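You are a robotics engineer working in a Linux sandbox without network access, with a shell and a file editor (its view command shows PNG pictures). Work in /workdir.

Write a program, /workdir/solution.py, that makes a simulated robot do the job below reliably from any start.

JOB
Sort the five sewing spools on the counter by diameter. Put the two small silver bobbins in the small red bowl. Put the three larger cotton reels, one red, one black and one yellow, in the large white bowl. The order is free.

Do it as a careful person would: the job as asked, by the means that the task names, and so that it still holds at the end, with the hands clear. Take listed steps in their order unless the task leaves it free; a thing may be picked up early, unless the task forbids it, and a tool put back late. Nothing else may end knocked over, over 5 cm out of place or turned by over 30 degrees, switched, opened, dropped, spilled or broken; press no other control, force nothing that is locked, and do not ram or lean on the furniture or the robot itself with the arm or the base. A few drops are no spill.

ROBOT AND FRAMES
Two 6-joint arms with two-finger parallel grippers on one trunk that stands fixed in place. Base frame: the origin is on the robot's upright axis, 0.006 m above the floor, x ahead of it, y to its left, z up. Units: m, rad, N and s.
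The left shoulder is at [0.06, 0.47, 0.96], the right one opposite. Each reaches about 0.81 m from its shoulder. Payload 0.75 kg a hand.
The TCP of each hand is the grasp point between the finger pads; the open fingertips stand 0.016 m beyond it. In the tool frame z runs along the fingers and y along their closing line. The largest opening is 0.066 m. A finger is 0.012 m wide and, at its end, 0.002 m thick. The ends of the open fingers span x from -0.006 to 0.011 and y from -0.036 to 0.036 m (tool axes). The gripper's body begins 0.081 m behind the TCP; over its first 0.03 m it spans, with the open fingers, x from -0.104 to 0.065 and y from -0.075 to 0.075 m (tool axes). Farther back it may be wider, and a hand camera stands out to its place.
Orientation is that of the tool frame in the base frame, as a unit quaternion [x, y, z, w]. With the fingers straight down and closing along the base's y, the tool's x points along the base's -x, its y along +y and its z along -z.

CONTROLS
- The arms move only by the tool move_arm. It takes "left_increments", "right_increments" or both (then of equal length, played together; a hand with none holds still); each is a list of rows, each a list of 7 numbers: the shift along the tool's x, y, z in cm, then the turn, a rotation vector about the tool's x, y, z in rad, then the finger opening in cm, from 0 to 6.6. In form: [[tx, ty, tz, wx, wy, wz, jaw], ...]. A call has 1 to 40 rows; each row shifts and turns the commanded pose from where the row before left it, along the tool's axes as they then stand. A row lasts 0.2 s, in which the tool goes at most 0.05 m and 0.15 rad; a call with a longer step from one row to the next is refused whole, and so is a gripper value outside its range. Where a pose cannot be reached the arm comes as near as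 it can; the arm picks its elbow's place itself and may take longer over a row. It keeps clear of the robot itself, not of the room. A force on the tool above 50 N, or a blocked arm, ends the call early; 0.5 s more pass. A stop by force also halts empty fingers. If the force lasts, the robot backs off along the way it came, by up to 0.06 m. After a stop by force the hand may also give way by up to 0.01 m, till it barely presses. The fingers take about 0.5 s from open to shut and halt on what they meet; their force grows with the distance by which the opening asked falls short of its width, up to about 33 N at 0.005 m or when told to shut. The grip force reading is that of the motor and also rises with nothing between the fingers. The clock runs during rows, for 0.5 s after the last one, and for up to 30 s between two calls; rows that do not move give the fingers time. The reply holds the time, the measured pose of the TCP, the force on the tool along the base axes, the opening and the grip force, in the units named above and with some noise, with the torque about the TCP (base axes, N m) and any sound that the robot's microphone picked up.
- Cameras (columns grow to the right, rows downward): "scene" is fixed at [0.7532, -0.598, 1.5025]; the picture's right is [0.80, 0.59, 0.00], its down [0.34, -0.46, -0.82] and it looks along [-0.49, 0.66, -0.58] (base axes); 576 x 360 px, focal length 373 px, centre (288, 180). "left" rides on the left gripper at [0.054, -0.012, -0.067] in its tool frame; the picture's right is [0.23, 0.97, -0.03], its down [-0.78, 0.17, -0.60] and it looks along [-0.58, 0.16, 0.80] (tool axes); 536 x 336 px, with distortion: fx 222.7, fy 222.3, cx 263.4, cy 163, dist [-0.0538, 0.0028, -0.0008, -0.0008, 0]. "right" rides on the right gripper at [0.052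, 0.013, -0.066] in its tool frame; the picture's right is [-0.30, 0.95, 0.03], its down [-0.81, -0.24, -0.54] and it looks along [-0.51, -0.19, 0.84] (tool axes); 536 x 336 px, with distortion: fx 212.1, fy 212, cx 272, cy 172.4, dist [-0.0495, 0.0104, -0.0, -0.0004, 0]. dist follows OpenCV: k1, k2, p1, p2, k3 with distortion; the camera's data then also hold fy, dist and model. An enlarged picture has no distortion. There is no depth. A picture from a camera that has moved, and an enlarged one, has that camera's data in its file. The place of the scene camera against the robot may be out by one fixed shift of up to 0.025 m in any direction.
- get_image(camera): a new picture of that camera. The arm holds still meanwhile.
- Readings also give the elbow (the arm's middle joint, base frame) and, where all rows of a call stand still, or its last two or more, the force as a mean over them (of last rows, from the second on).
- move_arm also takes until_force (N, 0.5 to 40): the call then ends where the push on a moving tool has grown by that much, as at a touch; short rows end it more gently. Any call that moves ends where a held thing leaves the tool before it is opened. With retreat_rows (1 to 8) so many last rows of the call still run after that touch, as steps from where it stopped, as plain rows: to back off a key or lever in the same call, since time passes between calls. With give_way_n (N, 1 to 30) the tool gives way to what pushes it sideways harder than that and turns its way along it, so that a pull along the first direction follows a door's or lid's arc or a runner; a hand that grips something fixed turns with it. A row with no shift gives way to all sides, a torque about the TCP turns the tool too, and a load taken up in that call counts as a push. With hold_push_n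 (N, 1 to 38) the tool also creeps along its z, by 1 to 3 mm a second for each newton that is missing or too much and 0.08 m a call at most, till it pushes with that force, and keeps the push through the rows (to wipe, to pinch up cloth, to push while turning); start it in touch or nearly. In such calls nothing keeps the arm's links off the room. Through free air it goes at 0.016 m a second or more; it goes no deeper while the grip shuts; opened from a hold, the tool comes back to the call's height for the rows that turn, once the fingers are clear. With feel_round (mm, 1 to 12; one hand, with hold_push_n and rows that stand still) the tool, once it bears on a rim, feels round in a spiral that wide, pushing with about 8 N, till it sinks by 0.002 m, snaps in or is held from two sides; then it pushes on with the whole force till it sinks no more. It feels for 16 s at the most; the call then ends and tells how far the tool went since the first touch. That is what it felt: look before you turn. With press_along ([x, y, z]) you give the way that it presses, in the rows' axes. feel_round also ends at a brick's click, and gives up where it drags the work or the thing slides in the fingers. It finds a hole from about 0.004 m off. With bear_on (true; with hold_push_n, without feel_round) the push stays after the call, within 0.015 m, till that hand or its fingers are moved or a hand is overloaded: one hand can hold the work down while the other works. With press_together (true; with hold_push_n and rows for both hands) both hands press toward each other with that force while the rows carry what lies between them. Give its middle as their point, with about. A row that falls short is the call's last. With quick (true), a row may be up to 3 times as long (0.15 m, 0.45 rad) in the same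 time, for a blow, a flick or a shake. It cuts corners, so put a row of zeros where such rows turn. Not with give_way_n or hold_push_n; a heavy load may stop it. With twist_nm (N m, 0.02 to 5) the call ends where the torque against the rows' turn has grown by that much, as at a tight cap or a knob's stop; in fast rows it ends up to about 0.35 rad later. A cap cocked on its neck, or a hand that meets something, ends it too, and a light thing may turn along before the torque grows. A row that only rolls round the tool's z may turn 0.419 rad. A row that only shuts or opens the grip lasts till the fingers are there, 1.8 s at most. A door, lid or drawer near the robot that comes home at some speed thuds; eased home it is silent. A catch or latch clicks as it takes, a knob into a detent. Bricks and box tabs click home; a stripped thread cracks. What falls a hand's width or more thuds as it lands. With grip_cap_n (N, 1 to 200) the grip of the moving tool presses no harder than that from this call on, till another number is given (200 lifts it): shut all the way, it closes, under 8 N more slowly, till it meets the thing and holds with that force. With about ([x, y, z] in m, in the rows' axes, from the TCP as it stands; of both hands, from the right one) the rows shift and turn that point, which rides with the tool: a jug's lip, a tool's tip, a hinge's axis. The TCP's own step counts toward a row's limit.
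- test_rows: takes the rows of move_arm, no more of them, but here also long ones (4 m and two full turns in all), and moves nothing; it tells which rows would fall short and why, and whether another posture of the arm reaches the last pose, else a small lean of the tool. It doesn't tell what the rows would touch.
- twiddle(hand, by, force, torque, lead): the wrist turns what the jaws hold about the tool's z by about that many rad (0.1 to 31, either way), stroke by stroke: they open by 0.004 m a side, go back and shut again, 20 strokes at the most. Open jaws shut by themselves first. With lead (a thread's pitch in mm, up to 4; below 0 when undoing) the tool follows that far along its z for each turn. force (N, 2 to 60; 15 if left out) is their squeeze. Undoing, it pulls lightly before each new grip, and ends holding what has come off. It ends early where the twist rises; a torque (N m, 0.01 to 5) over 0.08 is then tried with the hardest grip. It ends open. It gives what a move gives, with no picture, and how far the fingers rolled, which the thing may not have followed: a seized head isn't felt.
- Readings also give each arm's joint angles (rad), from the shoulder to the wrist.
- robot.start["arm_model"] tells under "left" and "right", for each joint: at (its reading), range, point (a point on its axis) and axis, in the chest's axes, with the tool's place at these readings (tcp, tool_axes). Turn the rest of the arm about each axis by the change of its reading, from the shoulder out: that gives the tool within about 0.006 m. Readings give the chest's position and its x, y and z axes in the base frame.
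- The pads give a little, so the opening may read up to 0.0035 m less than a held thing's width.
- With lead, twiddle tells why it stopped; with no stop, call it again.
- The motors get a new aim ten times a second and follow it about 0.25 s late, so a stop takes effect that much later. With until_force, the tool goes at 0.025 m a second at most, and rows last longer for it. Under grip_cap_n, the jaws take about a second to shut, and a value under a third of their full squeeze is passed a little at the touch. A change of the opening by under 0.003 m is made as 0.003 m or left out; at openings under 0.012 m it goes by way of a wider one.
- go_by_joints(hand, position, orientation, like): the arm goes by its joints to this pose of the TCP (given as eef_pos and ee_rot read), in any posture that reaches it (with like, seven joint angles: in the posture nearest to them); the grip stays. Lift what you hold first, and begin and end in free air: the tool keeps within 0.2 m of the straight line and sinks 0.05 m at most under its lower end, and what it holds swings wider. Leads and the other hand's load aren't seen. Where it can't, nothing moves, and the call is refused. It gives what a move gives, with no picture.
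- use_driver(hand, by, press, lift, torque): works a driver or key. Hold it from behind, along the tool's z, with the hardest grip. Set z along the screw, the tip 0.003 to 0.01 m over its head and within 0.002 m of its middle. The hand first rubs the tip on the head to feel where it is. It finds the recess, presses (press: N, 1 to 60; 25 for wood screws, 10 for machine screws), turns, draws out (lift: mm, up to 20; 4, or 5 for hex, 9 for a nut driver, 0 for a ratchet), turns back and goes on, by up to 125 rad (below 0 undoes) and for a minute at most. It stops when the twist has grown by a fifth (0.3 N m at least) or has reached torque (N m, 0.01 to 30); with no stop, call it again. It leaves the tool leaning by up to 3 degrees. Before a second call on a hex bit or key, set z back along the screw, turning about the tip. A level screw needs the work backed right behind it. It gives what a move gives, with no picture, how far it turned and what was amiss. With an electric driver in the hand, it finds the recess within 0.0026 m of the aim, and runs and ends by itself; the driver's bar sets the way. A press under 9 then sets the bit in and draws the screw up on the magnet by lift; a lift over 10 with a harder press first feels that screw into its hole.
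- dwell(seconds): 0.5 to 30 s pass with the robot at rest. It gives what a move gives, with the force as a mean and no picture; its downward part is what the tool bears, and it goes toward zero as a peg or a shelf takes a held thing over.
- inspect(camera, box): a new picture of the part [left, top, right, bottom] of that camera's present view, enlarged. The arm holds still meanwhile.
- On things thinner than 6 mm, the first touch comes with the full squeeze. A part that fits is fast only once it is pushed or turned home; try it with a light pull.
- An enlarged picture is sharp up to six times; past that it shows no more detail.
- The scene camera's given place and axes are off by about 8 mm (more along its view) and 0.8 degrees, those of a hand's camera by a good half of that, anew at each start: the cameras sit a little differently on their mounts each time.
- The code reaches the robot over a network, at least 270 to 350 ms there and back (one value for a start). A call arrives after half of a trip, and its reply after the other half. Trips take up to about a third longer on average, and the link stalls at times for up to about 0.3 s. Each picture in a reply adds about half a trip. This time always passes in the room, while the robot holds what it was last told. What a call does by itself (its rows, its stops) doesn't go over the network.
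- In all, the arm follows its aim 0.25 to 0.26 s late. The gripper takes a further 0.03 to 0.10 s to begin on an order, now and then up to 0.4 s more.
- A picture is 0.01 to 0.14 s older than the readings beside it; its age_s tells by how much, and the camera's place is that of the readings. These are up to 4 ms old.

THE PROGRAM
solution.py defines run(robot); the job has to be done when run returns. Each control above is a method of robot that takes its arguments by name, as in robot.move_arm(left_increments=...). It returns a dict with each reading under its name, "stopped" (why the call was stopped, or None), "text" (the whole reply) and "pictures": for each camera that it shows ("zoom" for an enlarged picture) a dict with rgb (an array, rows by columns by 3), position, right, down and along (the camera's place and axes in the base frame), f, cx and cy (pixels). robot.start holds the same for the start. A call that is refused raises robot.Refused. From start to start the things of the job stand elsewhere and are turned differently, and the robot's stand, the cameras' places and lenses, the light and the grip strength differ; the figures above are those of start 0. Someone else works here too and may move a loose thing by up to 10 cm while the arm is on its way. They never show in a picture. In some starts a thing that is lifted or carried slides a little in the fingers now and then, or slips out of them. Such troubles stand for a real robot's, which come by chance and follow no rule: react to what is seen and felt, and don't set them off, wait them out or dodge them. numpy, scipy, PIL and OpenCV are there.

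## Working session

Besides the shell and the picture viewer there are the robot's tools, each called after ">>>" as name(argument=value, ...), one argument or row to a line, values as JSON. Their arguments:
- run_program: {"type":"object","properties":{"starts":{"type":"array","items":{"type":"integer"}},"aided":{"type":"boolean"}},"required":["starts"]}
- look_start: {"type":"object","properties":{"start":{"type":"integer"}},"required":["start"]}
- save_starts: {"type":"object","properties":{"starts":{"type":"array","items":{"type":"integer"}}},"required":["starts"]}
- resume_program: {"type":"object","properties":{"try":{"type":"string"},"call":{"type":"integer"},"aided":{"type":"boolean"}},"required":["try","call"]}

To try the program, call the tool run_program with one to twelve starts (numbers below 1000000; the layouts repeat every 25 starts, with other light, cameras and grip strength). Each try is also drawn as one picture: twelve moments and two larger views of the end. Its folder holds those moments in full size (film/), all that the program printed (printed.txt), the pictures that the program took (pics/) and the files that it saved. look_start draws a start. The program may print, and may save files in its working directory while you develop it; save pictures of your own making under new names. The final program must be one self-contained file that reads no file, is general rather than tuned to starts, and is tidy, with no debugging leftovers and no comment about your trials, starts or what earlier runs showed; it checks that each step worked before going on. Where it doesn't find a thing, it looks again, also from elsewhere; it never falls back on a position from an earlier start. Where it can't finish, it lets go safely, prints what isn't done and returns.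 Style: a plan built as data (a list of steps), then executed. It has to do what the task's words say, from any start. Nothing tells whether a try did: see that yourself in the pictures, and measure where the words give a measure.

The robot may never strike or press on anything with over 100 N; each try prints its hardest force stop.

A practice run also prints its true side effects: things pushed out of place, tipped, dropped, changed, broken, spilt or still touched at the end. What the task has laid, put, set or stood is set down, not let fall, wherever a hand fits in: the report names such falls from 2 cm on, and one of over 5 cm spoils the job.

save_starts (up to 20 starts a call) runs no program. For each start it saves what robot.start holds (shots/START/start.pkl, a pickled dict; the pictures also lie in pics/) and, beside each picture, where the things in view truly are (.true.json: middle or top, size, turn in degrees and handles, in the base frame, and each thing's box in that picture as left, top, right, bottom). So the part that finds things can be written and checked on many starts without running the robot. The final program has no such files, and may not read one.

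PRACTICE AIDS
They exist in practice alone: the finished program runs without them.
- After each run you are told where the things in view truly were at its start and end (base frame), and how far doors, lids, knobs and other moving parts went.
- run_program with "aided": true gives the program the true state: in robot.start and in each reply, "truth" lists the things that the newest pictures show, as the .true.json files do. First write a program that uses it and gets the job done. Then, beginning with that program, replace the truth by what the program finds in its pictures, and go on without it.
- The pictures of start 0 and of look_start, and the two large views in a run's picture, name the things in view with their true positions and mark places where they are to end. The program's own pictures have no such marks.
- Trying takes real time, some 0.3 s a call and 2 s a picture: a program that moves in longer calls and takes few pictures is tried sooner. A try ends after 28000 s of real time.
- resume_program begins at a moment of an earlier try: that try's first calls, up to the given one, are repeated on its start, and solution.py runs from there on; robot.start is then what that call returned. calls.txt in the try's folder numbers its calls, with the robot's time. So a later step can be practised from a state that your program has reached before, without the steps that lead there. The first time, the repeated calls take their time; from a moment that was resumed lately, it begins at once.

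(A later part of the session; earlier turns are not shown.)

>>> run_program(
  starts=[79,54,50,80,47,90],
  aided=true,
)

```text
start 79: the program ran to its end; ended at 317 s after 153 calls; force stops 0; side effects: none; picture: runs/021_start79/film.png
truly, at the start (base frame, m): bobbin middle [0.443, -0.234, 0.926], turned -9.0 degrees; dip bowl middle [0.485, -0.401, 0.94], turned 108.0 degrees; bobbin middle [0.458, -0.12, 0.926], turned 101.0 degrees; cotton reel middle [0.68, -0.158, 0.944], turned 97.0 degrees; cereal bowl middle [0.548, 0.035, 0.949], turned 91.0 degrees; cotton reel middle [0.533, -0.117, 0.944], turned 53.0 degrees; cotton reel middle [0.603, -0.219, 0.944], turned -43.0 degrees
truly, at the end (base frame, m): bobbin middle [0.474, -0.402, 0.933], turned -30.0 degrees; dip bowl middle [0.488, -0.401, 0.94], turned 108.0 degrees; bobbin middle [0.498, -0.403, 0.933], turned 79.0 degrees; cotton reel middle [0.562, 0.018, 0.951], turned 164.0 degrees; cereal bowl middle [0.549, 0.029, 0.949], turned 92.0 degrees; cotton reel middle [0.553, 0.051, 0.951], turned 76.0 degrees; cotton reel middle [0.527, 0.037, 0.951], turned -3.0 degrees; egg middle [0.614, -0.543, 0.956], turned 142.0 degrees; egg middle [0.653, -0.507, 0.956], turned 92.0 degrees; egg tray middle [0.671, -0.528, 0.928], turned -137.0 degrees; egg middle [0.692, -0.471, 0.956], turned 40.0 degrees
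truly, parts that move: baking cabinet top drawer slides from 0 (shut) to 420 (open) mm: 83.8 at the start, 83.8 to 83.8 on the way, 83.8 at the end
calls 153 clock 316.8 cpu 87

start 54: the program ran to its end; ended at 320 s after 151 calls; force stops 0; side effects: none; picture: runs/021_start54/film.png
truly, at the start (base frame, m): bobbin middle [0.443, -0.233, 0.926], turned -9.0 degrees; dip bowl middle [0.485, -0.401, 0.94], turned 108.0 degrees; bobbin middle [0.458, -0.12, 0.926], turned 101.0 degrees; cotton reel middle [0.68, -0.158, 0.944], turned 97.0 degrees; cereal bowl middle [0.548, 0.035, 0.949], turned 91.0 degrees; cotton reel middle [0.533, -0.117, 0.944], turned 53.0 degrees; cotton reel middle [0.603, -0.219, 0.944], turned -43.0 degrees
truly, at the end (base frame, m): bobbin middle [0.496, -0.399, 0.933], turned -32.0 degrees; dip bowl middle [0.485, -0.401, 0.94], turned 108.0 degrees; bobbin middle [0.481, -0.405, 0.934], turned 83.0 degrees; cotton reel middle [0.56, 0.021, 0.951], turned 144.0 degrees; cereal bowl middle [0.544, 0.036, 0.949], turned 90.0 degrees; cotton reel middle [0.549, 0.058, 0.951], turned 76.0 degrees; cotton reel middle [0.521, 0.03, 0.951], turned -19.0 degrees; egg middle [0.614, -0.543, 0.956], turned 142.0 degrees; egg middle [0.653, -0.507, 0.956], turned 92.0 degrees; egg tray middle [0.671, -0.527, 0.928], turned -137.0 degrees; egg middle [0.692, -0.471, 0.956], turned 40.0 degrees
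truly, parts that move: baking cabinet top drawer slides from 0 (shut) to 420 (open) mm: 83.8 at the start, 83.8 to 83.8 on the way, 83.8 at the end
calls 151 clock 319.8 cpu 80

start 50: the program ran to its end; ended at 387 s after 177 calls; force stops 0; side effects: none; picture: runs/021_start50/film.png
truly, at the start (base frame, m): bobbin middle [0.512, -0.065, 0.91], turned 82.0 degrees; dip bowl middle [0.472, -0.277, 0.925], turned 173.0 degrees; bobbin middle [0.449, 0.059, 0.91], turned -62.0 degrees; cotton reel middle [0.622, 0.008, 0.928], turned 120.0 degrees; cereal bowl middle [0.417, 0.256, 0.934], turned 101.0 degrees; cotton reel middle [0.518, 0.229, 0.928], turned 10.0 degrees; cotton reel middle [0.533, 0.172, 0.928], turned -124.0 degrees; milk jug middle [0.603, 0.256, 0.952], turned 178.0 degrees
truly, at the end (base frame, m): bobbin middle [0.465, -0.279, 0.917], turned 61.0 degrees; dip bowl middle [0.473, -0.276, 0.925], turned 173.0 degrees; bobbin middle [0.484, -0.272, 0.917], turned -120.0 degrees; cotton reel middle [0.408, 0.274, 0.935], turned 138.0 degrees; cereal bowl middle [0.418, 0.256, 0.934], turned 101.0 degrees; cotton reel middle [0.436, 0.255, 0.935], turned 8.0 degrees; cotton reel middle [0.405, 0.237, 0.935], turned -72.0 degrees; decaf pod middle [0.629, 0.478, 0.923], turned 175.0 degrees; intense pod middle [0.625, 0.524, 0.923], turned 135.0 degrees; mild pod middle [0.622, 0.57, 0.923], turned 95.0 degrees; pod tray middle [0.65, 0.503, 0.91], turned -85.0 degrees; milk jug middle [0.603, 0.256, 0.952], turned 178.0 degrees; decaf pod middle [0.675, 0.482, 0.923], turned -25.0 degrees; intense pod middle [0.671, 0.528, 0.923], turned -65.0 degrees
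truly, parts that move: baking cabinet top drawer slides from 0 (shut) to 420 (open) mm: 0 at the start, 0 to 0 on the way, 0 at the end
calls 177 clock 386.7 cpu 93

start 80: the program ran to its end; ended at 534 s after 225 calls; force stops 0; side effects: none; picture: runs/021_start80/film.png
truly, at the start (base frame, m): bobbin middle [0.546, -0.151, 0.92], turned -5.0 degrees; dip bowl middle [0.587, -0.241, 0.935], turned -101.0 degrees; bobbin middle [0.49, 0.095, 0.92], turned -127.0 degrees; cotton reel middle [0.684, -0.083, 0.938], turned -42.0 degrees; cereal bowl middle [0.517, 0.214, 0.944], turned -178.0 degrees; cotton reel middle [0.592, 0.078, 0.938], turned -163.0 degrees; cotton reel middle [0.641, -0.152, 0.938], turned 63.0 degrees
truly, at the end (base frame, m): bobbin middle [0.589, -0.242, 0.928], turned 22.0 degrees; dip bowl middle [0.59, -0.24, 0.935], turned -101.0 degrees; bobbin middle [0.603, -0.234, 0.927], turned 143.0 degrees; cotton reel middle [0.507, 0.232, 0.945], turned -36.0 degrees; cereal bowl middle [0.517, 0.214, 0.944], turned -178.0 degrees; cotton reel middle [0.504, 0.197, 0.945], turned -86.0 degrees; cotton reel middle [0.537, 0.216, 0.945], turned 65.0 degrees
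truly, parts that move: baking cabinet top drawer slides from 0 (shut) to 420 (open) mm: 0 at the start, 0 to 0 on the way, 0 at the end
Step pick failed: the cotton reel is not where it was thought to be.
calls 225 clock 533.9 cpu 153

start 47: the program ran to its end; ended at 486 s after 213 calls; force stops 0; side effects: none; picture: runs/021_start47/film.png
truly, at the start (base frame, m): bobbin middle [0.46, -0.191, 0.909], turned 96.0 degrees; dip bowl middle [0.409, -0.303, 0.923], turned -102.0 degrees; bobbin middle [0.57, 0.105, 0.909], turned -113.0 degrees; cotton reel middle [0.572, -0.009, 0.927], turned 15.0 degrees; cereal bowl middle [0.45, 0.352, 0.932], turned 30.0 degrees; cotton reel middle [0.551, -0.049, 0.927], turned 149.0 degrees; cotton reel middle [0.338, 0.04, 0.927], turned -179.0 degrees; small water jug middle [0.596, -0.251, 0.938], turned -168.0 degrees; milk jug middle [0.616, 0.207, 0.95], turned -129.0 degrees; egg middle [0.526, -0.382, 0.939], turned 131.0 degrees; egg middle [0.566, -0.345, 0.94], turned -76.0 degrees
truly, at the end (base frame, m): bobbin middle [0.42, -0.297, 0.916], turned 88.0 degrees; dip bowl middle [0.409, -0.303, 0.923], turned -101.0 degrees; bobbin middle [0.401, -0.306, 0.916], turned 126.0 degrees; cotton reel middle [0.436, 0.365, 0.934], turned 81.0 degrees; cereal bowl middle [0.45, 0.352, 0.932], turned 30.0 degrees; cotton reel middle [0.445, 0.329, 0.934], turned -88.0 degrees; cotton reel middle [0.469, 0.355, 0.934], turned -121.0 degrees; egg middle [0.526, -0.382, 0.939], turned 131.0 degrees; egg middle [0.562, -0.42, 0.939], turned -177.0 degrees; egg middle [0.566, -0.345, 0.94], turned -76.0 degrees; egg middle [0.599, -0.459, 0.939], turned -127.0 degrees; egg middle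 [0.602, -0.383, 0.94], turned -26.0 degrees; egg tray middle [0.583, -0.402, 0.911], turned -46.0 degrees; batter jug middle [0.595, -0.589, 0.953], turned 115.0 degrees; decaf pod middle [0.648, 0.421, 0.922], turned 165.0 degrees; intense pod middle [0.652, 0.467, 0.922], turned 125.0 degrees
truly, parts that move: baking cabinet top drawer slides from 0 (shut) to 420 (open) mm: 0 at the start, 0 to 0 on the way, 0 at the end; milk frother start button slides from 0 (shut) to 2 (open) mm: -0 at the start, -0 to -0 on the way, -0 at the end; egg cooker power switch turns from 0 (shut) to 20 (open) degrees: 0 at the start, 0 to 0 on the way, 0 at the end
calls 213 clock 485.8 cpu 101

start 90: the program ran to its end; ended at 421 s after 197 calls; force stops 0; side effects: none; picture: runs/021_start90/film.png
truly, at the start (base frame, m): bobbin middle [0.597, -0.179, 0.906], turned 81.0 degrees; dip bowl middle [0.548, -0.289, 0.921], turned -155.0 degrees; bobbin middle [0.405, -0.009, 0.906], turned 53.0 degrees; cotton reel middle [0.457, 0.008, 0.924], turned 93.0 degrees; cereal bowl middle [0.468, 0.198, 0.93], turned 105.0 degrees; cotton reel middle [0.474, -0.114, 0.924], turned -3.0 degrees; cotton reel middle [0.587, -0.025, 0.924], turned -100.0 degrees
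truly, at the end (base frame, m): bobbin middle [0.544, -0.291, 0.914], turned 75.0 degrees; dip bowl middle [0.55, -0.288, 0.921], turned -155.0 degrees; bobbin middle [0.559, -0.283, 0.913], turned 20.0 degrees; cotton reel middle [0.455, 0.18, 0.931], turned 150.0 degrees; cereal bowl middle [0.468, 0.198, 0.93], turned 105.0 degrees; cotton reel middle [0.487, 0.197, 0.931], turned 46.0 degrees; cotton reel middle [0.46, 0.212, 0.931], turned -80.0 degrees; egg middle [0.67, -0.498, 0.937], turned 180.0 degrees; egg middle [0.679, -0.446, 0.936], turned 130.0 degrees
truly, parts that move: baking cabinet top drawer slides from 0 (shut) to 420 (open) mm: 39.3 at the start, 39.3 to 39.3 on the way, 39.3 at the end
calls 197 clock 420.7 cpu 97
```

```bash
cd /workdir; cut -c1-200 runs/021_start80/log.txt | grep -v carried | head -120
```

```text
[0 0s] SURVEY None None None None
[5 8s]   scene: red [ 596. -245.  932.] s0.91  | whi [528. 218. 941.] s0.84  | cot [604.  78. 936.] s0.86  | bob [500.  96. 918.] s0.78  | cot [ 650. -157.  936.] s0.91  | cot [695. -87. 936.] s0.90  
[5 8s] CHECK_BOWL right red [ 596. -245.  932.] s0.9 None None
[8 20s]   seen red [ 590. -249.  929.] s0.97 err[ 3.  -8.3 -5.6] t0 level 908.9 off [-0.  -0.   1.7 -0.3  0.2]
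[9 20s]   in bowl: 
[9 20s] CHECK_BOWL left whi [528. 218. 941.] s0.84 e None None
[13 33s]   seen whi [519. 213. 945.] s0.95 err[ 2.2 -1.   1.3] t0 level 915.8 off [0.  0.  0.9 0.2 0.1]
[14 33s]   in bowl: 
[14 33s] LOOK_OVER right None None [ 0.6 -0.   0.9]
[17 47s]   known: red [ 600. -253.  936.] s0.97 err[ 13.3 -12.    1.3] t0 | whi [519. 213. 945.] s0.95 err[ 2.2 -1.   1.3] t0 | cot [577.  48. 940.] s0.86 err[-14.8 -29.6   1.8] t0 | bob [494.  95. 92
[17 47s] PICK right cot [ 645. -160.  940.] s0.9 left None
[20 54s]   seen cot [ 643. -152.  931.] s0.95 err[ 2.  -0.2 -7. ] t0 level 907.6 off [-0.1 -0.2  4.1 -1.3  0.9]
[20 54s]   grasp tilt 35 swing 0 open 53 cost 0.75 at [ 643. -152.  948.]
[24 60s] >> Step pick failed: the cotton reel is not where it was thought to be.
[24 60s] LOOK_OVER right None None [ 0.6 -0.2  0.9]
[26 70s]   known: red [ 593. -243.  928.] s0.97 err[ 5.6 -1.7 -6.9] t0 | whi [519. 213. 945.] s0.95 err[ 2.2 -1.   1.3] t0 | cot [575.  28. 940.] s0.86 err[-17.3 -50.2   1.8] t0 | bob [494.  95. 922.]
[26 70s] PICK right cot [ 589. -152.  932.] s0.8 left None
[29 76s]   seen cot [ 591. -150.  933.] s0.91 err[ 1.8 -1.3 -5. ] t0 level 908.6 off [-0.1 -0.2  4.6 -1.6  0.7]
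[29 76s]   grasp tilt 30 swing 30 open 53 cost 0.86 at [ 591. -150.  950.]
[32 85s]   seen cot [ 592. -148.  934.] s0.92 err[ 3.4  0.9 -4.5] t0 level 909.2 off [ 0.  -0.   4.6 -2.   0.3]
[34 91s]   settled [-0.2 -1.2 -0.8] [-0.4  0.  -0.3]
[36 95s]   took 25.9 [ 5.7 -0.  11.9]
[36 95s] SET_DOWN right cot [ 592. -148.  934.] s0.9 left None
[36 95s]   release tilt 30 swing 0 open 35 cost 3.52 at [515.   0. 947.]
[39 100s]   held: true - thought (tool) [-4.3  3.4 -6.5] tilt 1 thought 0
[39 100s]   release tilt 30 swing 0 open 35 cost 3.52 at [515.   0. 947.]
[41 107s]   settled [ 0.7 -0.2 -1.1] [ 0.1 -0.2 -0. ]
[44 113s] PICK left cot [517.   1. 933.] s0.92 e None None
[49 125s]   seen cot [515.   3. 937.] s0.95 err[ 1.4 -1.4 -1. ] t0 level 913.7 off [0.1 0.1 1.  0.7 0.2]
[49 125s]   grasp tilt 30 swing 0 open 53 cost 0.55 at [515.   2. 954.]
[52 134s]   seen cot [514.   2. 936.] s0.96 err[-0.2 -2.4 -1.5] t0 level 912.7 off [ 0.1  0.1  1.4  0.9 -0.4]
[54 142s]   settled [ 0.7 -0.9  1.4] [-0.   0.   0.3]
[56 146s]   took 25.9 [10.4  0.  15.5]
[56 146s] PUT left cot [514.   2. 936.] s0.96 e None None
[56 146s]   release tilt 30 swing 0 open 35 cost 0.27 at [541. 213. 963.]
[59 152s]   held: true - thought (tool) [ 1.   2.2 -2.4] tilt 0 thought 0
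[60 152s]   seen whi [517. 212. 944.] s0.95 err[-0.4 -1.5  0.3] t0 level 913.0 off [-0.   0.1  1.4  1.  -0.4]
[60 152s]   release tilt 30 swing 0 open 35 cost 0.27 at [539. 212. 964.]
[64 164s]   settled [-0.4  0.2 -0.6] [-0.1 -0.   0.1]
[67 172s] CHECK_BOWL left whi [517. 212. 944.] s0.95 e None None
[71 175s]   seen whi [517. 212. 946.] s0.97 err[-0.4 -1.6  1.8] t0 level 913.6 off [-0.   0.1  1.4  0.9 -0.4]
[72 175s]   in bowl: cot [536. 214. 945.] s0.96 err[ 0.4 -1.5  0.1] t0
[72 175s] PICK left cot [595.  74. 937.] s0.92 e None None
[75 184s]   seen cot [592.  76. 937.] s0.92 err[ 0.2 -2.1 -0.9] t0 level 913.2 off [-0.   0.1  1.4  1.  -0.4]
[75 184s]   grasp tilt 30 swing 0 open 53 cost 0.55 at [592.  76. 954.]
[78 191s]   seen cot [593.  74. 937.] s0.93 err[ 1.  -3.8 -0.7] t0 level 913.2 off [ 0.1  0.2  1.5  0.9 -0.5]
[81 200s]   settled [ 0.9 -1.1 -1.4] [ 0.4  0.1 -0.3]
[83 204s]   took 25.9 [12.1  0.  13.4]
[83 204s] PUT left cot [593.  74. 937.] s0.93 e None None
[83 204s]   release tilt 30 swing 75 open 35 cost 2.13 at [509. 197. 963.]
[86 211s]   held: true - thought (tool) [-2.8  2.5  0.3] tilt 1 thought 1
[87 211s]   seen whi [515. 212. 944.] s0.97 err[-1.7 -2.3  0.1] t0 level 913.4 off [ 0.   0.2  1.5  0.9 -0.5]
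[87 211s]   release tilt 30 swing 75 open 35 cost 2.14 at [508. 196. 963.]
[90 223s]   settled [-0.5 -0.3  1. ] [-0.2 -0.   0.2]
[93 230s] CHECK_BOWL left whi [515. 212. 944.] s0.97 e None None
[97 235s]   seen whi [518. 212. 946.] s0.97 err[ 1.  -2.3  2.2] t0 level 913.7 off [-0.   0.2  1.5  0.9 -0.5]
[98 235s]   in bowl: cot [536. 214. 946.] s0.96 err[ 0.5 -2.2  0.8] t0 | cot [504. 195. 946.] s0.93 err[ 0.  -2.4  1.4] t0
[98 235s] PICK right cot [688. -87. 938.] s0.90 e left None
[102 250s]   seen cot [687. -81. 931.] s0.93 err[ 2.6  2.  -7.2] t0 level 909.0 off [ 0.  -0.1  4.6 -2.2  0.8]
[102 250s]   grasp tilt 55 swing 0 open 43 cost 2.35 at [686. -81. 946.]
[105 258s]   seen cot [688. -81. 932.] s0.93 err[ 3.9  2.  -6.4] t0 level 908.6 off [ 0.1 -0.   4.5 -2.2  1.1]
[107 272s]   settled [-0.7 -1.  -0.6] [-0.3  0.3  0.1]
[109 275s]   took 25.9 [11.9  0.   8.6]
[109 275s] SET_DOWN right cot [688. -81. 932.] s0.93 e left None
[109 275s]   release tilt 55 swing 0 open 35 cost 3.34 at [507.  32. 948.]
[112 282s]   held: true - thought (tool) [-7.5  6.1 -2.2] tilt 0 thought 0
[112 282s]   release tilt 55 swing 0 open 35 cost 3.36 at [504.  27. 948.]
[115 292s]   settled [-1.7  1.5 -1.4] [-0.2 -0.  -0.1]
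[118 298s] PICK left cot [503.  28. 932.] s0.93 e None None
[123 310s]   seen cot [502.  30. 937.] s0.93 err[ 0.3 -1.9 -1.4] t0 level 913.4 off [ 0.   0.2  1.5  0.9 -0.5]
[123 310s]   grasp tilt 20 swing 0 open 53 cost 0.24 at [503.  29. 954.]
[126 317s]   seen cot [502.  30. 938.] s0.93 err[ 0.  -2.4 -0.4] t0 level 913.4 off [ 0.   0.2  1.5  0.9 -0.6]
[129 325s]   settled [ 1.5 -0.1 -1.8] [0.2 0.3 0.2]
[131 329s]   took 25.9 [ 7.1 -0.  12.5]
[131 329s] PUT left cot [502.  30. 938.] s0.93 e None None
[131 329s]   release tilt 20 swing -30 open 35 cost 4.80 at [518. 230. 960.]
[134 335s]   held: true - thought (tool) [ 3.8  0.5 -0.4] tilt 1 thought 0
[135 335s]   seen whi [518. 211. 946.] s0.97 err[ 0.6 -2.7  2. ] t0 level 913.6 off [-0.   0.2  1.5  0.9 -0.6]
[135 335s]   release tilt 20 swing -30 open 35 cost 4.80 at [508. 227. 960.]
[137 341s]   held: true - thought (tool) [ 3.3  0.8 -0.5] tilt 1 thought 0
[138 341s]   seen whi [518. 211. 946.] s0.97 err[ 0.8 -2.6  2.2] t0 level 913.7 off [-0.1  0.2  1.5  0.9 -0.5]
[138 341s]   release tilt 20 swing -30 open 35 cost 4.80 at [508. 227. 960.]
[141 353s]   settled [-0.2 -1.8  0.2] [-0.   0.1 -0.2]
[144 360s] CHECK_BOWL left whi [518. 211. 946.] s0.97 e None None
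[148 365s]   seen whi [517. 212. 946.] s0.97 err[-0.3 -2.4  1.7] t0 level 913.9 off [-0.1  0.2  1.5  0.9 -0.5]
[149 365s]   in bowl: cot [536. 214. 946.] s0.96 err[-1.2 -2.4  0.7] t0 | cot [504. 194. 945.] s0.93 err[-0.  -2.8  0.4] t0 | cot [507. 229. 946.] s0.93 err[-0.1 -2.6  0.9] t0
[149 365s] PICK left bob [490.  92. 920.] s0.94 e right None
[152 375s]   seen bob [490.  92. 919.] s0.94 err[ 0.4 -3.4 -0.9] t0 level 913.8 off [-0.1  0.2  1.5  0.9 -0.5]
[152 375s]   grasp tilt 30 swing 60 open 44 cost 1.05 at [488.  91. 933.]
[156 386s]   seen bob [491.  94. 918.] s0.94 err[ 1.1 -0.8 -1.6] t0 level 913.7 off [-0.1  0.2  1.3  1.  -0.2]
[158 394s]   settled [0.9 0.9 0.7] [ 0.  -0.1 -0.2]
[160 398s]   took 19.8 [ 5.4 -0.  12.6]
[160 398s] SET_DOWN left bob [491.  94. 918.] s0.94 e right None
[160 398s]   release tilt 30 swing 0 open 27 cost 2.73 at [506. -30. 934.]
[163 404s]   held: true - thought (tool) [ 1.9  1.8 -1.3] tilt 1 thought 0
[163 404s]   release tilt 30 swing 0 open 27 cost 2.73 at [506. -30. 934.]
[166 412s]   settled [ 0.8  0.7 -0.8] [ 0.2  0.1 -0.2]
[169 418s] PICK right bob [508. -31. 920.] s0.94 e None None
[174 431s]   seen bob [508. -30. 913.] s0.94 err[ 1.5 -2.3 -7.1] t0 level 908.5 off [ 0.  -0.   4.5 -2.2  1.1]
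[174 431s]   grasp tilt 25 swing 0 open 44 cost 0.38 at [507. -32. 927.]
[177 438s]   seen bob [509. -30. 914.] s0.94 err[ 1.9 -2.3 -6.2] t0 level 908.5 off [ 0.  -0.   4.5 -2.3  1.2]
[180 445s]   settled [-0.6  0.6 -0.8] [ 0.1 -0.1 -0.2]
[182 449s]   took 19.8 [ 4.2 -0.  12.6]
[182 449s] PUT right bob [509. -30. 914.] s0.94 e None None
[182 449s]   release tilt 17 swing 0 open 27 cost 1.59 at [ 605. -238.  937.]
[185 456s]   held: true - thought (tool) [ 4.6  3.  -5.3] tilt 5 thought 7
[186 456s]   seen red [ 594. -241.  930.] s0.97 err[ 7.2  0.3 -4.9] t0 level 908.5 off [ 0.  -0.   4.5 -2.3  1.2]
[186 456s]   release tilt 17 swing 0 open 27 cost 1.55 at [ 606. -235.  937.]
[189 465s]   settled [ 0.7 -0.2  0.2] [ 0.3 -0.1 -0.4]
[192 470s] CHECK_BOWL right red [ 594. -241.  930.] s0.9 None None
[196 475s]   seen red [ 596. -240.  930.] s0.97 err[ 6.5  0.2 -4.5] t0 level 908.6 off [ 0.  -0.1  4.5 -2.2  1.2]
[197 475s]   in bowl: bob [ 604. -236.  928.] s0.94 err[ 3.3 -0.7  0.8] t0
[197 475s] PICK right bob [ 550. -151.  914.] s0.9 None None
[200 482s]   seen bob [ 551. -152.  915.] s0.92 err[ 4.8 -1.4 -5.2] t0 level 908.7 off [-0.  -0.1  4.5 -2.2  1.2]
[200 482s]   grasp tilt 15 swing -10 open 44 cost 0.19 at [ 551. -152.  928.]
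[203 488s]   seen bob [ 551. -153.  916.] s0.92 err[ 4.8 -1.7 -4.4] t0 level 909.0 off [-0.  -0.1  4.5 -2.3  1.3]
[206 496s]   settled [ 1.2 -0.1  0.2] [ 0.3 -0.1  0. ]
[208 500s]   took 19.8 [ 3.9  0.  13.6]
[208 500s] PUT right bob [ 551. -153.  916.] s0.9 None None
[208 500s]   release tilt 7 swing 15 open 27 cost 6.39 at [ 588. -243.  950.]
```

```bash
cd /workdir; cut -c1-200 runs/021_start79/log.txt | grep -v carried | head -70
```

```text
[0 0s] SURVEY None None None None
[6 7s]   scene: whi [553.  30. 941.] s0.96  | red [ 488. -422.  932.] s0.93  | cot [ 538. -130.  936.] s0.92  | bob [ 460. -130.  918.] s0.73  | bob [ 444. -249.  918.] s0.68  | cot [ 689. -171.  936.
[6 7s] CHECK_BOWL right red [ 488. -422.  932.] s0.9 None None
[10 23s]   seen red [ 492. -403.  940.] s0.98 err[ 6.6 -2.3 -0.4] t0 level 919.1 off [0.  0.1 1.8 0.5 0. ]
[11 23s]   in bowl: 
[11 23s] CHECK_BOWL left whi [553.  30. 941.] s0.96 e None None
[16 38s]   seen whi [543.  43. 947.] s0.97 err[-5.1  8.2 -2.3] t0 level 917.2 off [-0.  -0.1  0.7 -0.4  0.2]
[17 38s]   in bowl: 
[17 38s] LOOK_OVER right None None [ 0.5 -0.2  0.9]
[20 53s]   known: whi [543.  43. 947.] s0.97 err[-5.1  8.2 -2.3] t0 | red [ 492. -403.  940.] s0.98 err[ 6.6 -2.3 -0.4] t0 | cot [ 538. -130.  936.] s0.92 err[  5.  -12.5  -8.1] t0 | bob [ 466. -116. 
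[20 53s] PICK right cot [ 538. -130.  936.] s0.9 None None
[23 59s]   seen cot [ 535. -110.  943.] s0.93 err[ 1.6  6.7 -0.6] t0 level 919.4 off [0.1 0.2 3.3 1.7 0.3]
[23 59s]   grasp tilt 45 swing 0 open 53 cost 1.27 at [ 534. -110.  959.]
[26 66s]   seen cot [ 532. -108.  942.] s0.93 err[-1.2  8.7 -2.2] t0 level 918.4 off [ 0.2  0.3  3.9  2.1 -0.9]
[28 77s]   settled [-1.2  0.4  0.2] [ 0.   0.2 -0. ]
[30 81s]   took 25.7 [13.2 -0.  11.9]
[30 81s] PUT right cot [ 532. -108.  942.] s0.9 None None
[30 81s]   release tilt 45 swing 15 open 35 cost 2.11 at [548.  64. 968.]
[33 86s]   held: true - thought (tool) [ 3.1 -6.1 -6.3] tilt 1 thought 0
[34 86s]   seen whi [543.  42. 949.] s0.97 err[-5.4  7.4  0.1] t0 level 918.5 off [ 0.2  0.3  3.9  2.1 -1. ]
[34 86s]   release tilt 45 swing 15 open 35 cost 1.85 at [548.  64. 968.]
[37 96s]   settled [-0.4  0.2  1.7] [ 0.1 -0.2  0.1]
[40 102s] CHECK_BOWL right whi [543.  42. 949.] s0.97 e None None
[45 107s]   seen whi [540.  42. 949.] s0.97 err[-7.5  7.5 -0.1] t0 level 918.4 off [ 0.2  0.3  3.9  2.2 -0.9]
[46 107s]   in bowl: cot [546.  63. 948.] s0.93 err[-5.2  9.2 -2.8] t0
[46 107s] PICK right cot [ 601. -210.  942.] s0.9 None None
[49 115s]   seen cot [ 603. -209.  943.] s0.95 err[-0.3  9.9 -1.1] t0 level 918.5 off [ 0.2  0.3  3.9  2.2 -0.9]
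[49 115s]   grasp tilt 40 swing 0 open 53 cost 1.18 at [ 602. -209.  960.]
[52 120s]   seen cot [ 604. -210.  943.] s0.95 err[ 0.5  8.9 -1.3] t0 level 918.4 off [ 0.2  0.4  3.8  2.3 -0.7]
[54 127s]   settled [ 0.   1.  -0.6] [ 0.2  0.3 -0.1]
[56 131s]   took 25.9 [12.4 -0.  12. ]
[56 131s] PUT right cot [ 604. -210.  943.] s0.9 None None
[56 131s]   release tilt 32 swing 0 open 35 cost 3.23 at [523.  39. 969.]
[59 137s]   held: true - thought (tool) [ 3.3 -9.2 -4.5] tilt 8 thought 8
[60 137s]   seen whi [542.  43. 947.] s0.97 err[-5.9  8.  -1.8] t0 level 918.3 off [ 0.2  0.4  3.8  2.3 -0.7]
[60 137s]   release tilt 32 swing 0 open 35 cost 3.18 at [525.  40. 969.]
[64 147s]   settled [-0.  -0.8 -1.5] [ 0.1 -0.1 -0. ]
[67 153s] CHECK_BOWL right whi [542.  43. 947.] s0.97 e None None
[70 155s]   seen whi [540.  39. 946.] s0.97 err[-7.1  6.4 -2.6] t0 level 918.3 off [ 0.2  0.4  3.8  2.3 -0.7]
[71 155s]   in bowl: cot [544.  59. 947.] s0.93 err[-7.1  6.  -3.7] t0 | cot [521.  33. 947.] s0.95 err[-5.7  7.7 -3.7] t0
[71 155s] PICK right cot [ 678. -149.  942.] s0.9 None None
[74 163s]   seen cot [ 678. -147.  942.] s0.95 err[-2.1 11.  -2.5] t0 level 918.1 off [ 0.2  0.4  3.8  2.3 -0.7]
[74 163s]   grasp tilt 45 swing -30 open 43 cost 3.89 at [ 678. -147.  958.]
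[77 169s]   seen cot [ 679. -147.  941.] s0.95 err[-1.1 10.8 -2.6] t0 level 917.9 off [ 0.2  0.4  3.7  2.3 -0.6]
[79 176s]   settled [-1.1 -0.  -0.8] [-0.1 -0.  -0.1]
[81 179s]   took 25.9 [12.6  0.  10.7]
[81 179s] PUT right cot [ 679. -147.  941.] s0.9 None None
[81 179s]   release tilt 45 swing 15 open 35 cost 10.34 at [556.  26. 966.]
[84 186s]   held: true - thought (tool) [ 4.  -6.5 -6.2] tilt 8 thought 0
[85 186s]   seen whi [542.  41. 948.] s0.97 err[-4.8  8.1 -0.8] t0 level 918.0 off [ 0.2  0.5  3.7  2.2 -0.6]
[85 186s]   release tilt 45 swing 15 open 35 cost 10.33 at [558.  28. 966.]
[89 197s]   settled [-0.3 -0.5  2.7] [ 0.4 -0.9  0.1]
[92 204s] CHECK_BOWL right whi [542.  41. 948.] s0.97 e None None
[95 207s]   seen whi [542.  36. 947.] s0.97 err[-6.9  6.7 -2.3] t0 level 917.9 off [ 0.3  0.5  3.7  2.2 -0.6]
[96 207s]   in bowl: cot [546.  58. 947.] s0.93 err[-6.5  7.4 -4.1] t0 | cot [520.  42. 949.] s0.95 err[-7.4  5.4 -2. ] t0 | cot [556.  25. 947.] s0.95 err[-5.7  7.4 -3.8] t0
[96 207s] PICK right bob [ 449. -229.  923.] s0.9 None None
[100 217s]   seen bob [ 444. -227.  926.] s0.90 err[0.7 6.8 0.4] t0 level 918.4 off [ 0.1  0.5  3.8  2.2 -0.7]
[100 217s]   grasp tilt 15 swing 0 open 44 cost 0.14 at [ 444. -227.  940.]
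[103 222s]   seen bob [ 442. -227.  924.] s0.91 err[-0.5  6.7 -1.5] t0 level 918.5 off [ 0.1  0.5  3.8  2.2 -0.7]
[105 229s]   settled [0.1 0.9 0.3] [ 0.2  0.1 -0.1]
[107 233s]   took 20.0 [ 3.3 -0.  11.9]
[107 233s] PUT right bob [ 442. -227.  924.] s0.9 None None
[107 233s]   release tilt 23 swing 0 open 27 cost 1.66 at [ 503. -402.  946.]
[110 238s]   held: true - thought (tool) [ 5.3 -8.8 -0.3] tilt 13 thought 8
[111 238s]   seen red [ 488. -393.  941.] s0.98 err[3.4 8.4 0.9] t0 level 918.5 off [ 0.1  0.5  3.8  2.2 -0.7]
[111 238s]   release tilt 23 swing 0 open 27 cost 1.68 at [ 500. -390.  946.]
[113 243s]   held: true - thought (tool) [ 4.8 -7.5  0. ] tilt 13 thought 8
[114 243s]   seen red [ 488. -394.  940.] s0.98 err[3.3 7.4 0.5] t0 level 918.6 off [ 0.   0.5  3.8  2.2 -0.7]
[114 243s]   release tilt 23 swing 0 open 27 cost 1.58 at [ 500. -392.  946.]
[118 252s]   settled [ 2.1 -0.2  1.5] [ 0.3 -0.9 -0.3]
```

```bash
cd /workdir; grep -H "Step\|Not done" runs/01[3-9]*/printed.txt runs/02*/printed.txt | cut -c1-150 | sort | uniq -c | sort -k2 | head -70
```

```text
      1 runs/013_start11/printed.txt:Step pick failed: the cotton reel is not where it was thought to be.
      1 runs/013_start13/printed.txt:Step pick failed: the cotton reel is not where it was thought to be.
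      1 runs/013_start9/printed.txt:Step put failed: the white bowl is not where it was thought to be.
      1 runs/014_start14/printed.txt:Step check_grip failed: the left hand has lost the bobbin.
      2 runs/014_start14/printed.txt:Step check_grip failed: the left hand has lost the cotton reel.
      1 runs/014_start14/printed.txt:Step pick failed: the cotton reel has been moved.
      2 runs/014_start14/printed.txt:Step put failed: the cotton reel has slipped out of the left hand.
      1 runs/014_start14/printed.txt:Step set_down failed: the bobbin has slipped out of the left hand.
      1 runs/014_start16/printed.txt:Not done: 1 bobbin(s) not seen in the red bowl.
      2 runs/014_start16/printed.txt:Step check_grip failed: the left hand has lost the cotton reel.
      1 runs/014_start16/printed.txt:Step check_grip failed: the right hand has lost the bobbin.
      1 runs/014_start16/printed.txt:Step pick failed: a better look has ruled out one bobbin.
      5 runs/014_start16/printed.txt:Step pick failed: the bobbin does not keep still.
      4 runs/014_start16/printed.txt:Step pick failed: the bobbin has been moved.
     18 runs/014_start16/printed.txt:Step pick failed: the bobbin is not where it was thought to be.
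      6 runs/014_start16/printed.txt:Step pick failed: the right hand missed the bobbin.
      1 runs/014_start16/printed.txt:Step put failed: the bobbin has slipped out of the right hand.
      2 runs/014_start16/printed.txt:Step put failed: the cotton reel has slipped out of the left hand.
      1 runs/014_start17/printed.txt:Not done: 1 bobbin(s) not seen in the red bowl.
      2 runs/014_start17/printed.txt:Step check_grip failed: the left hand has lost the cotton reel.
      1 runs/014_start17/printed.txt:Step check_grip failed: the right hand has lost the bobbin.
      2 runs/014_start17/printed.txt:Step pick failed: the bobbin has been moved.
      5 runs/014_start17/printed.txt:Step pick failed: the left hand does not reach the bobbin.
      1 runs/014_start17/printed.txt:Step pick failed: the left hand missed the bobbin.
      1 runs/014_start17/printed.txt:Step put failed: the bobbin has slipped out of the right hand.
      2 runs/014_start17/printed.txt:Step put failed: the cotton reel has slipped out of the left hand.
      1 runs/014_start19/printed.txt:Not done: 2 bobbin(s) not seen in the red bowl.
      1 runs/014_start19/printed.txt:Step check_grip failed: the left hand has lost the bobbin.
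      2 runs/014_start19/printed.txt:Step check_grip failed: the left hand has lost the cotton reel.
      7 runs/014_start19/printed.txt:Step pick failed: the bobbin does not keep still.
      4 runs/014_start19/printed.txt:Step pick failed: the bobbin has been moved.
     20 runs/014_start19/printed.txt:Step pick failed: the bobbin is not where it was thought to be.
      1 runs/014_start19/printed.txt:Step pick failed: the cotton reel is not where it was thought to be.
      4 runs/014_start19/printed.txt:Step pick failed: the left hand missed the bobbin.
      2 runs/014_start19/printed.txt:Step pick failed: the right hand missed the bobbin.
      2 runs/014_start19/printed.txt:Step put failed: the cotton reel has slipped out of the left hand.
      1 runs/014_start19/printed.txt:Step set_down failed: the bobbin has slipped out of the left hand.
      1 runs/015_start20/printed.txt:Not done: 1 cotton reel(s) not seen in the white bowl.
      1 runs/015_start20/printed.txt:Not done: 2 bobbin(s) not seen in the red bowl.
      1 runs/015_start20/printed.txt:Step check_grip failed: the left hand has lost the bobbin.
      2 runs/015_start20/printed.txt:Step check_grip failed: the left hand has lost the cotton reel.
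      3 runs/015_start20/printed.txt:Step pick failed: laid down.
      1 runs/015_start20/printed.txt:Step pick failed: the cotton reel is not where it was thought to be.
      1 runs/015_start20/printed.txt:Step put failed: something is in the way of the cotton reel.
      1 runs/015_start22/printed.txt:Not done: 1 cotton reel(s) not seen in the white bowl.
      1 runs/015_start22/printed.txt:Not done: 2 bobbin(s) not seen in the red bowl.
      1 runs/015_start22/printed.txt:Step check_grip failed: the left hand has lost the cotton reel.
      1 runs/015_start22/printed.txt:Step check_grip failed: the right hand has lost the cotton reel.
      2 runs/015_start22/printed.txt:Step pick failed: laid down.
      4 runs/015_start22/printed.txt:Step put failed: something is in the way of the cotton reel.
      1 runs/015_start23/printed.txt:Not done: 2 bobbin(s) not seen in the red bowl.
      1 runs/015_start23/printed.txt:Not done: 2 cotton reel(s) not seen in the white bowl.
      1 runs/015_start23/printed.txt:Step check_grip failed: the right hand has lost the cotton reel.
      1 runs/015_start23/printed.txt:Step pick failed: laid down.
      1 runs/015_start23/printed.txt:Step pick failed: the cotton reel has been moved.
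      2 runs/015_start23/printed.txt:Step pick failed: the cotton reel is not where it was thought to be.
      2 runs/015_start23/printed.txt:Step put failed: the cotton reel is not seen in the white bowl.
      1 runs/015_start23/printed.txt:Step put failed: the white bowl is not where it was thought to be.
      2 runs/016_start16/printed.txt:Step check_grip failed: the right hand has lost the bobbin.
      2 runs/016_start16/printed.txt:Step pick failed: laid down.
      1 runs/016_start16/printed.txt:Step pick failed: the bobbin has been moved.
      3 runs/016_start16/printed.txt:Step pick failed: the bobbin is not where it was thought to be.
      1 runs/016_start16/printed.txt:Step pick failed: the left arm does not reach there.
      1 runs/016_start17/printed.txt:Step check_grip failed: the right hand has lost the bobbin.
      1 runs/016_start17/printed.txt:Step pick failed: laid down.
      1 runs/016_start17/printed.txt:Step pick failed: the bobbin is not where it was thought to be.
      1 runs/016_start19/printed.txt:Not done: 1 bobbin(s) not seen in the red bowl.
      2 runs/016_start19/printed.txt:Step check_grip failed: the left hand has lost the bobbin.
      2 runs/016_start19/printed.txt:Step pick failed: laid down.
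      6 runs/016_start19/printed.txt:Step pick failed: the bobbin is not where it was thought to be.
```

```bash
cd /workdir; grep -H "Step\|Not done" runs/01[7-9]*/printed.txt runs/02*/printed.txt | cut -c1-150 | sort | uniq -c | sort -k2 | head -40; grep -H "slipped" runs/00*/printed.txt runs/01[0-3]*/printed.txt | head; cat dev/x_drop.py
```

```text
      1 runs/017_start64/printed.txt:Step pick failed: the cotton reel is not where it was thought to be.
      1 runs/017_start65/printed.txt:Not done: 2 bobbin(s) not seen in the red bowl.
      1 runs/017_start65/printed.txt:Not done: 2 cotton reel(s) not seen in the white bowl.
     37 runs/017_start65/printed.txt:Step check_bowl failed: the right hand cannot get a view of that place.
      4 runs/017_start65/printed.txt:Step put failed: the white bowl is not where it was thought to be.
      1 runs/017_start68/printed.txt:Step pick failed: the cotton reel has been moved.
      1 runs/017_start69/printed.txt:Step pick failed: the bobbin has been moved.
      1 runs/018_start70/printed.txt:Step pick failed: the cotton reel is not where it was thought to be.
      1 runs/018_start72/printed.txt:Step pick failed: the cotton reel is not where it was thought to be.
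      1 runs/018_start72/printed.txt:Step set_down failed: the right arm does not reach there.
      1 runs/019_start75/printed.txt:Step pick failed: the cotton reel is not where it was thought to be.
      2 runs/019_start79/printed.txt:Step pick failed: the cotton reel is not where it was thought to be.
      2 runs/019_start79/printed.txt:Step pick failed: the left hand missed the cotton reel.
      1 runs/021_start80/printed.txt:Step pick failed: the cotton reel is not where it was thought to be.

# experiment: lets go of a spool in mid-carry, once for each kind, to try out the recovery
_dropped=[]
_play=Arm.play
def _p(h,rows,**k):
    names=[f.name for f in traceback.extract_stack()]
    if h.held and _dropped.count(h.held.kind)<(2 if h.held.kind is REEL else 1) and len(rows)>6 and 'travel' in names and h.spool not in _dropped and h.spool.upright:
        _dropped.extend([h.held.kind,h.spool]); n=len(rows)//3
        for r in rows[n:n+2]: r[6]=6.0
        L('  DROP')
    return _play(h,rows,**k)
Arm.play=_p
```

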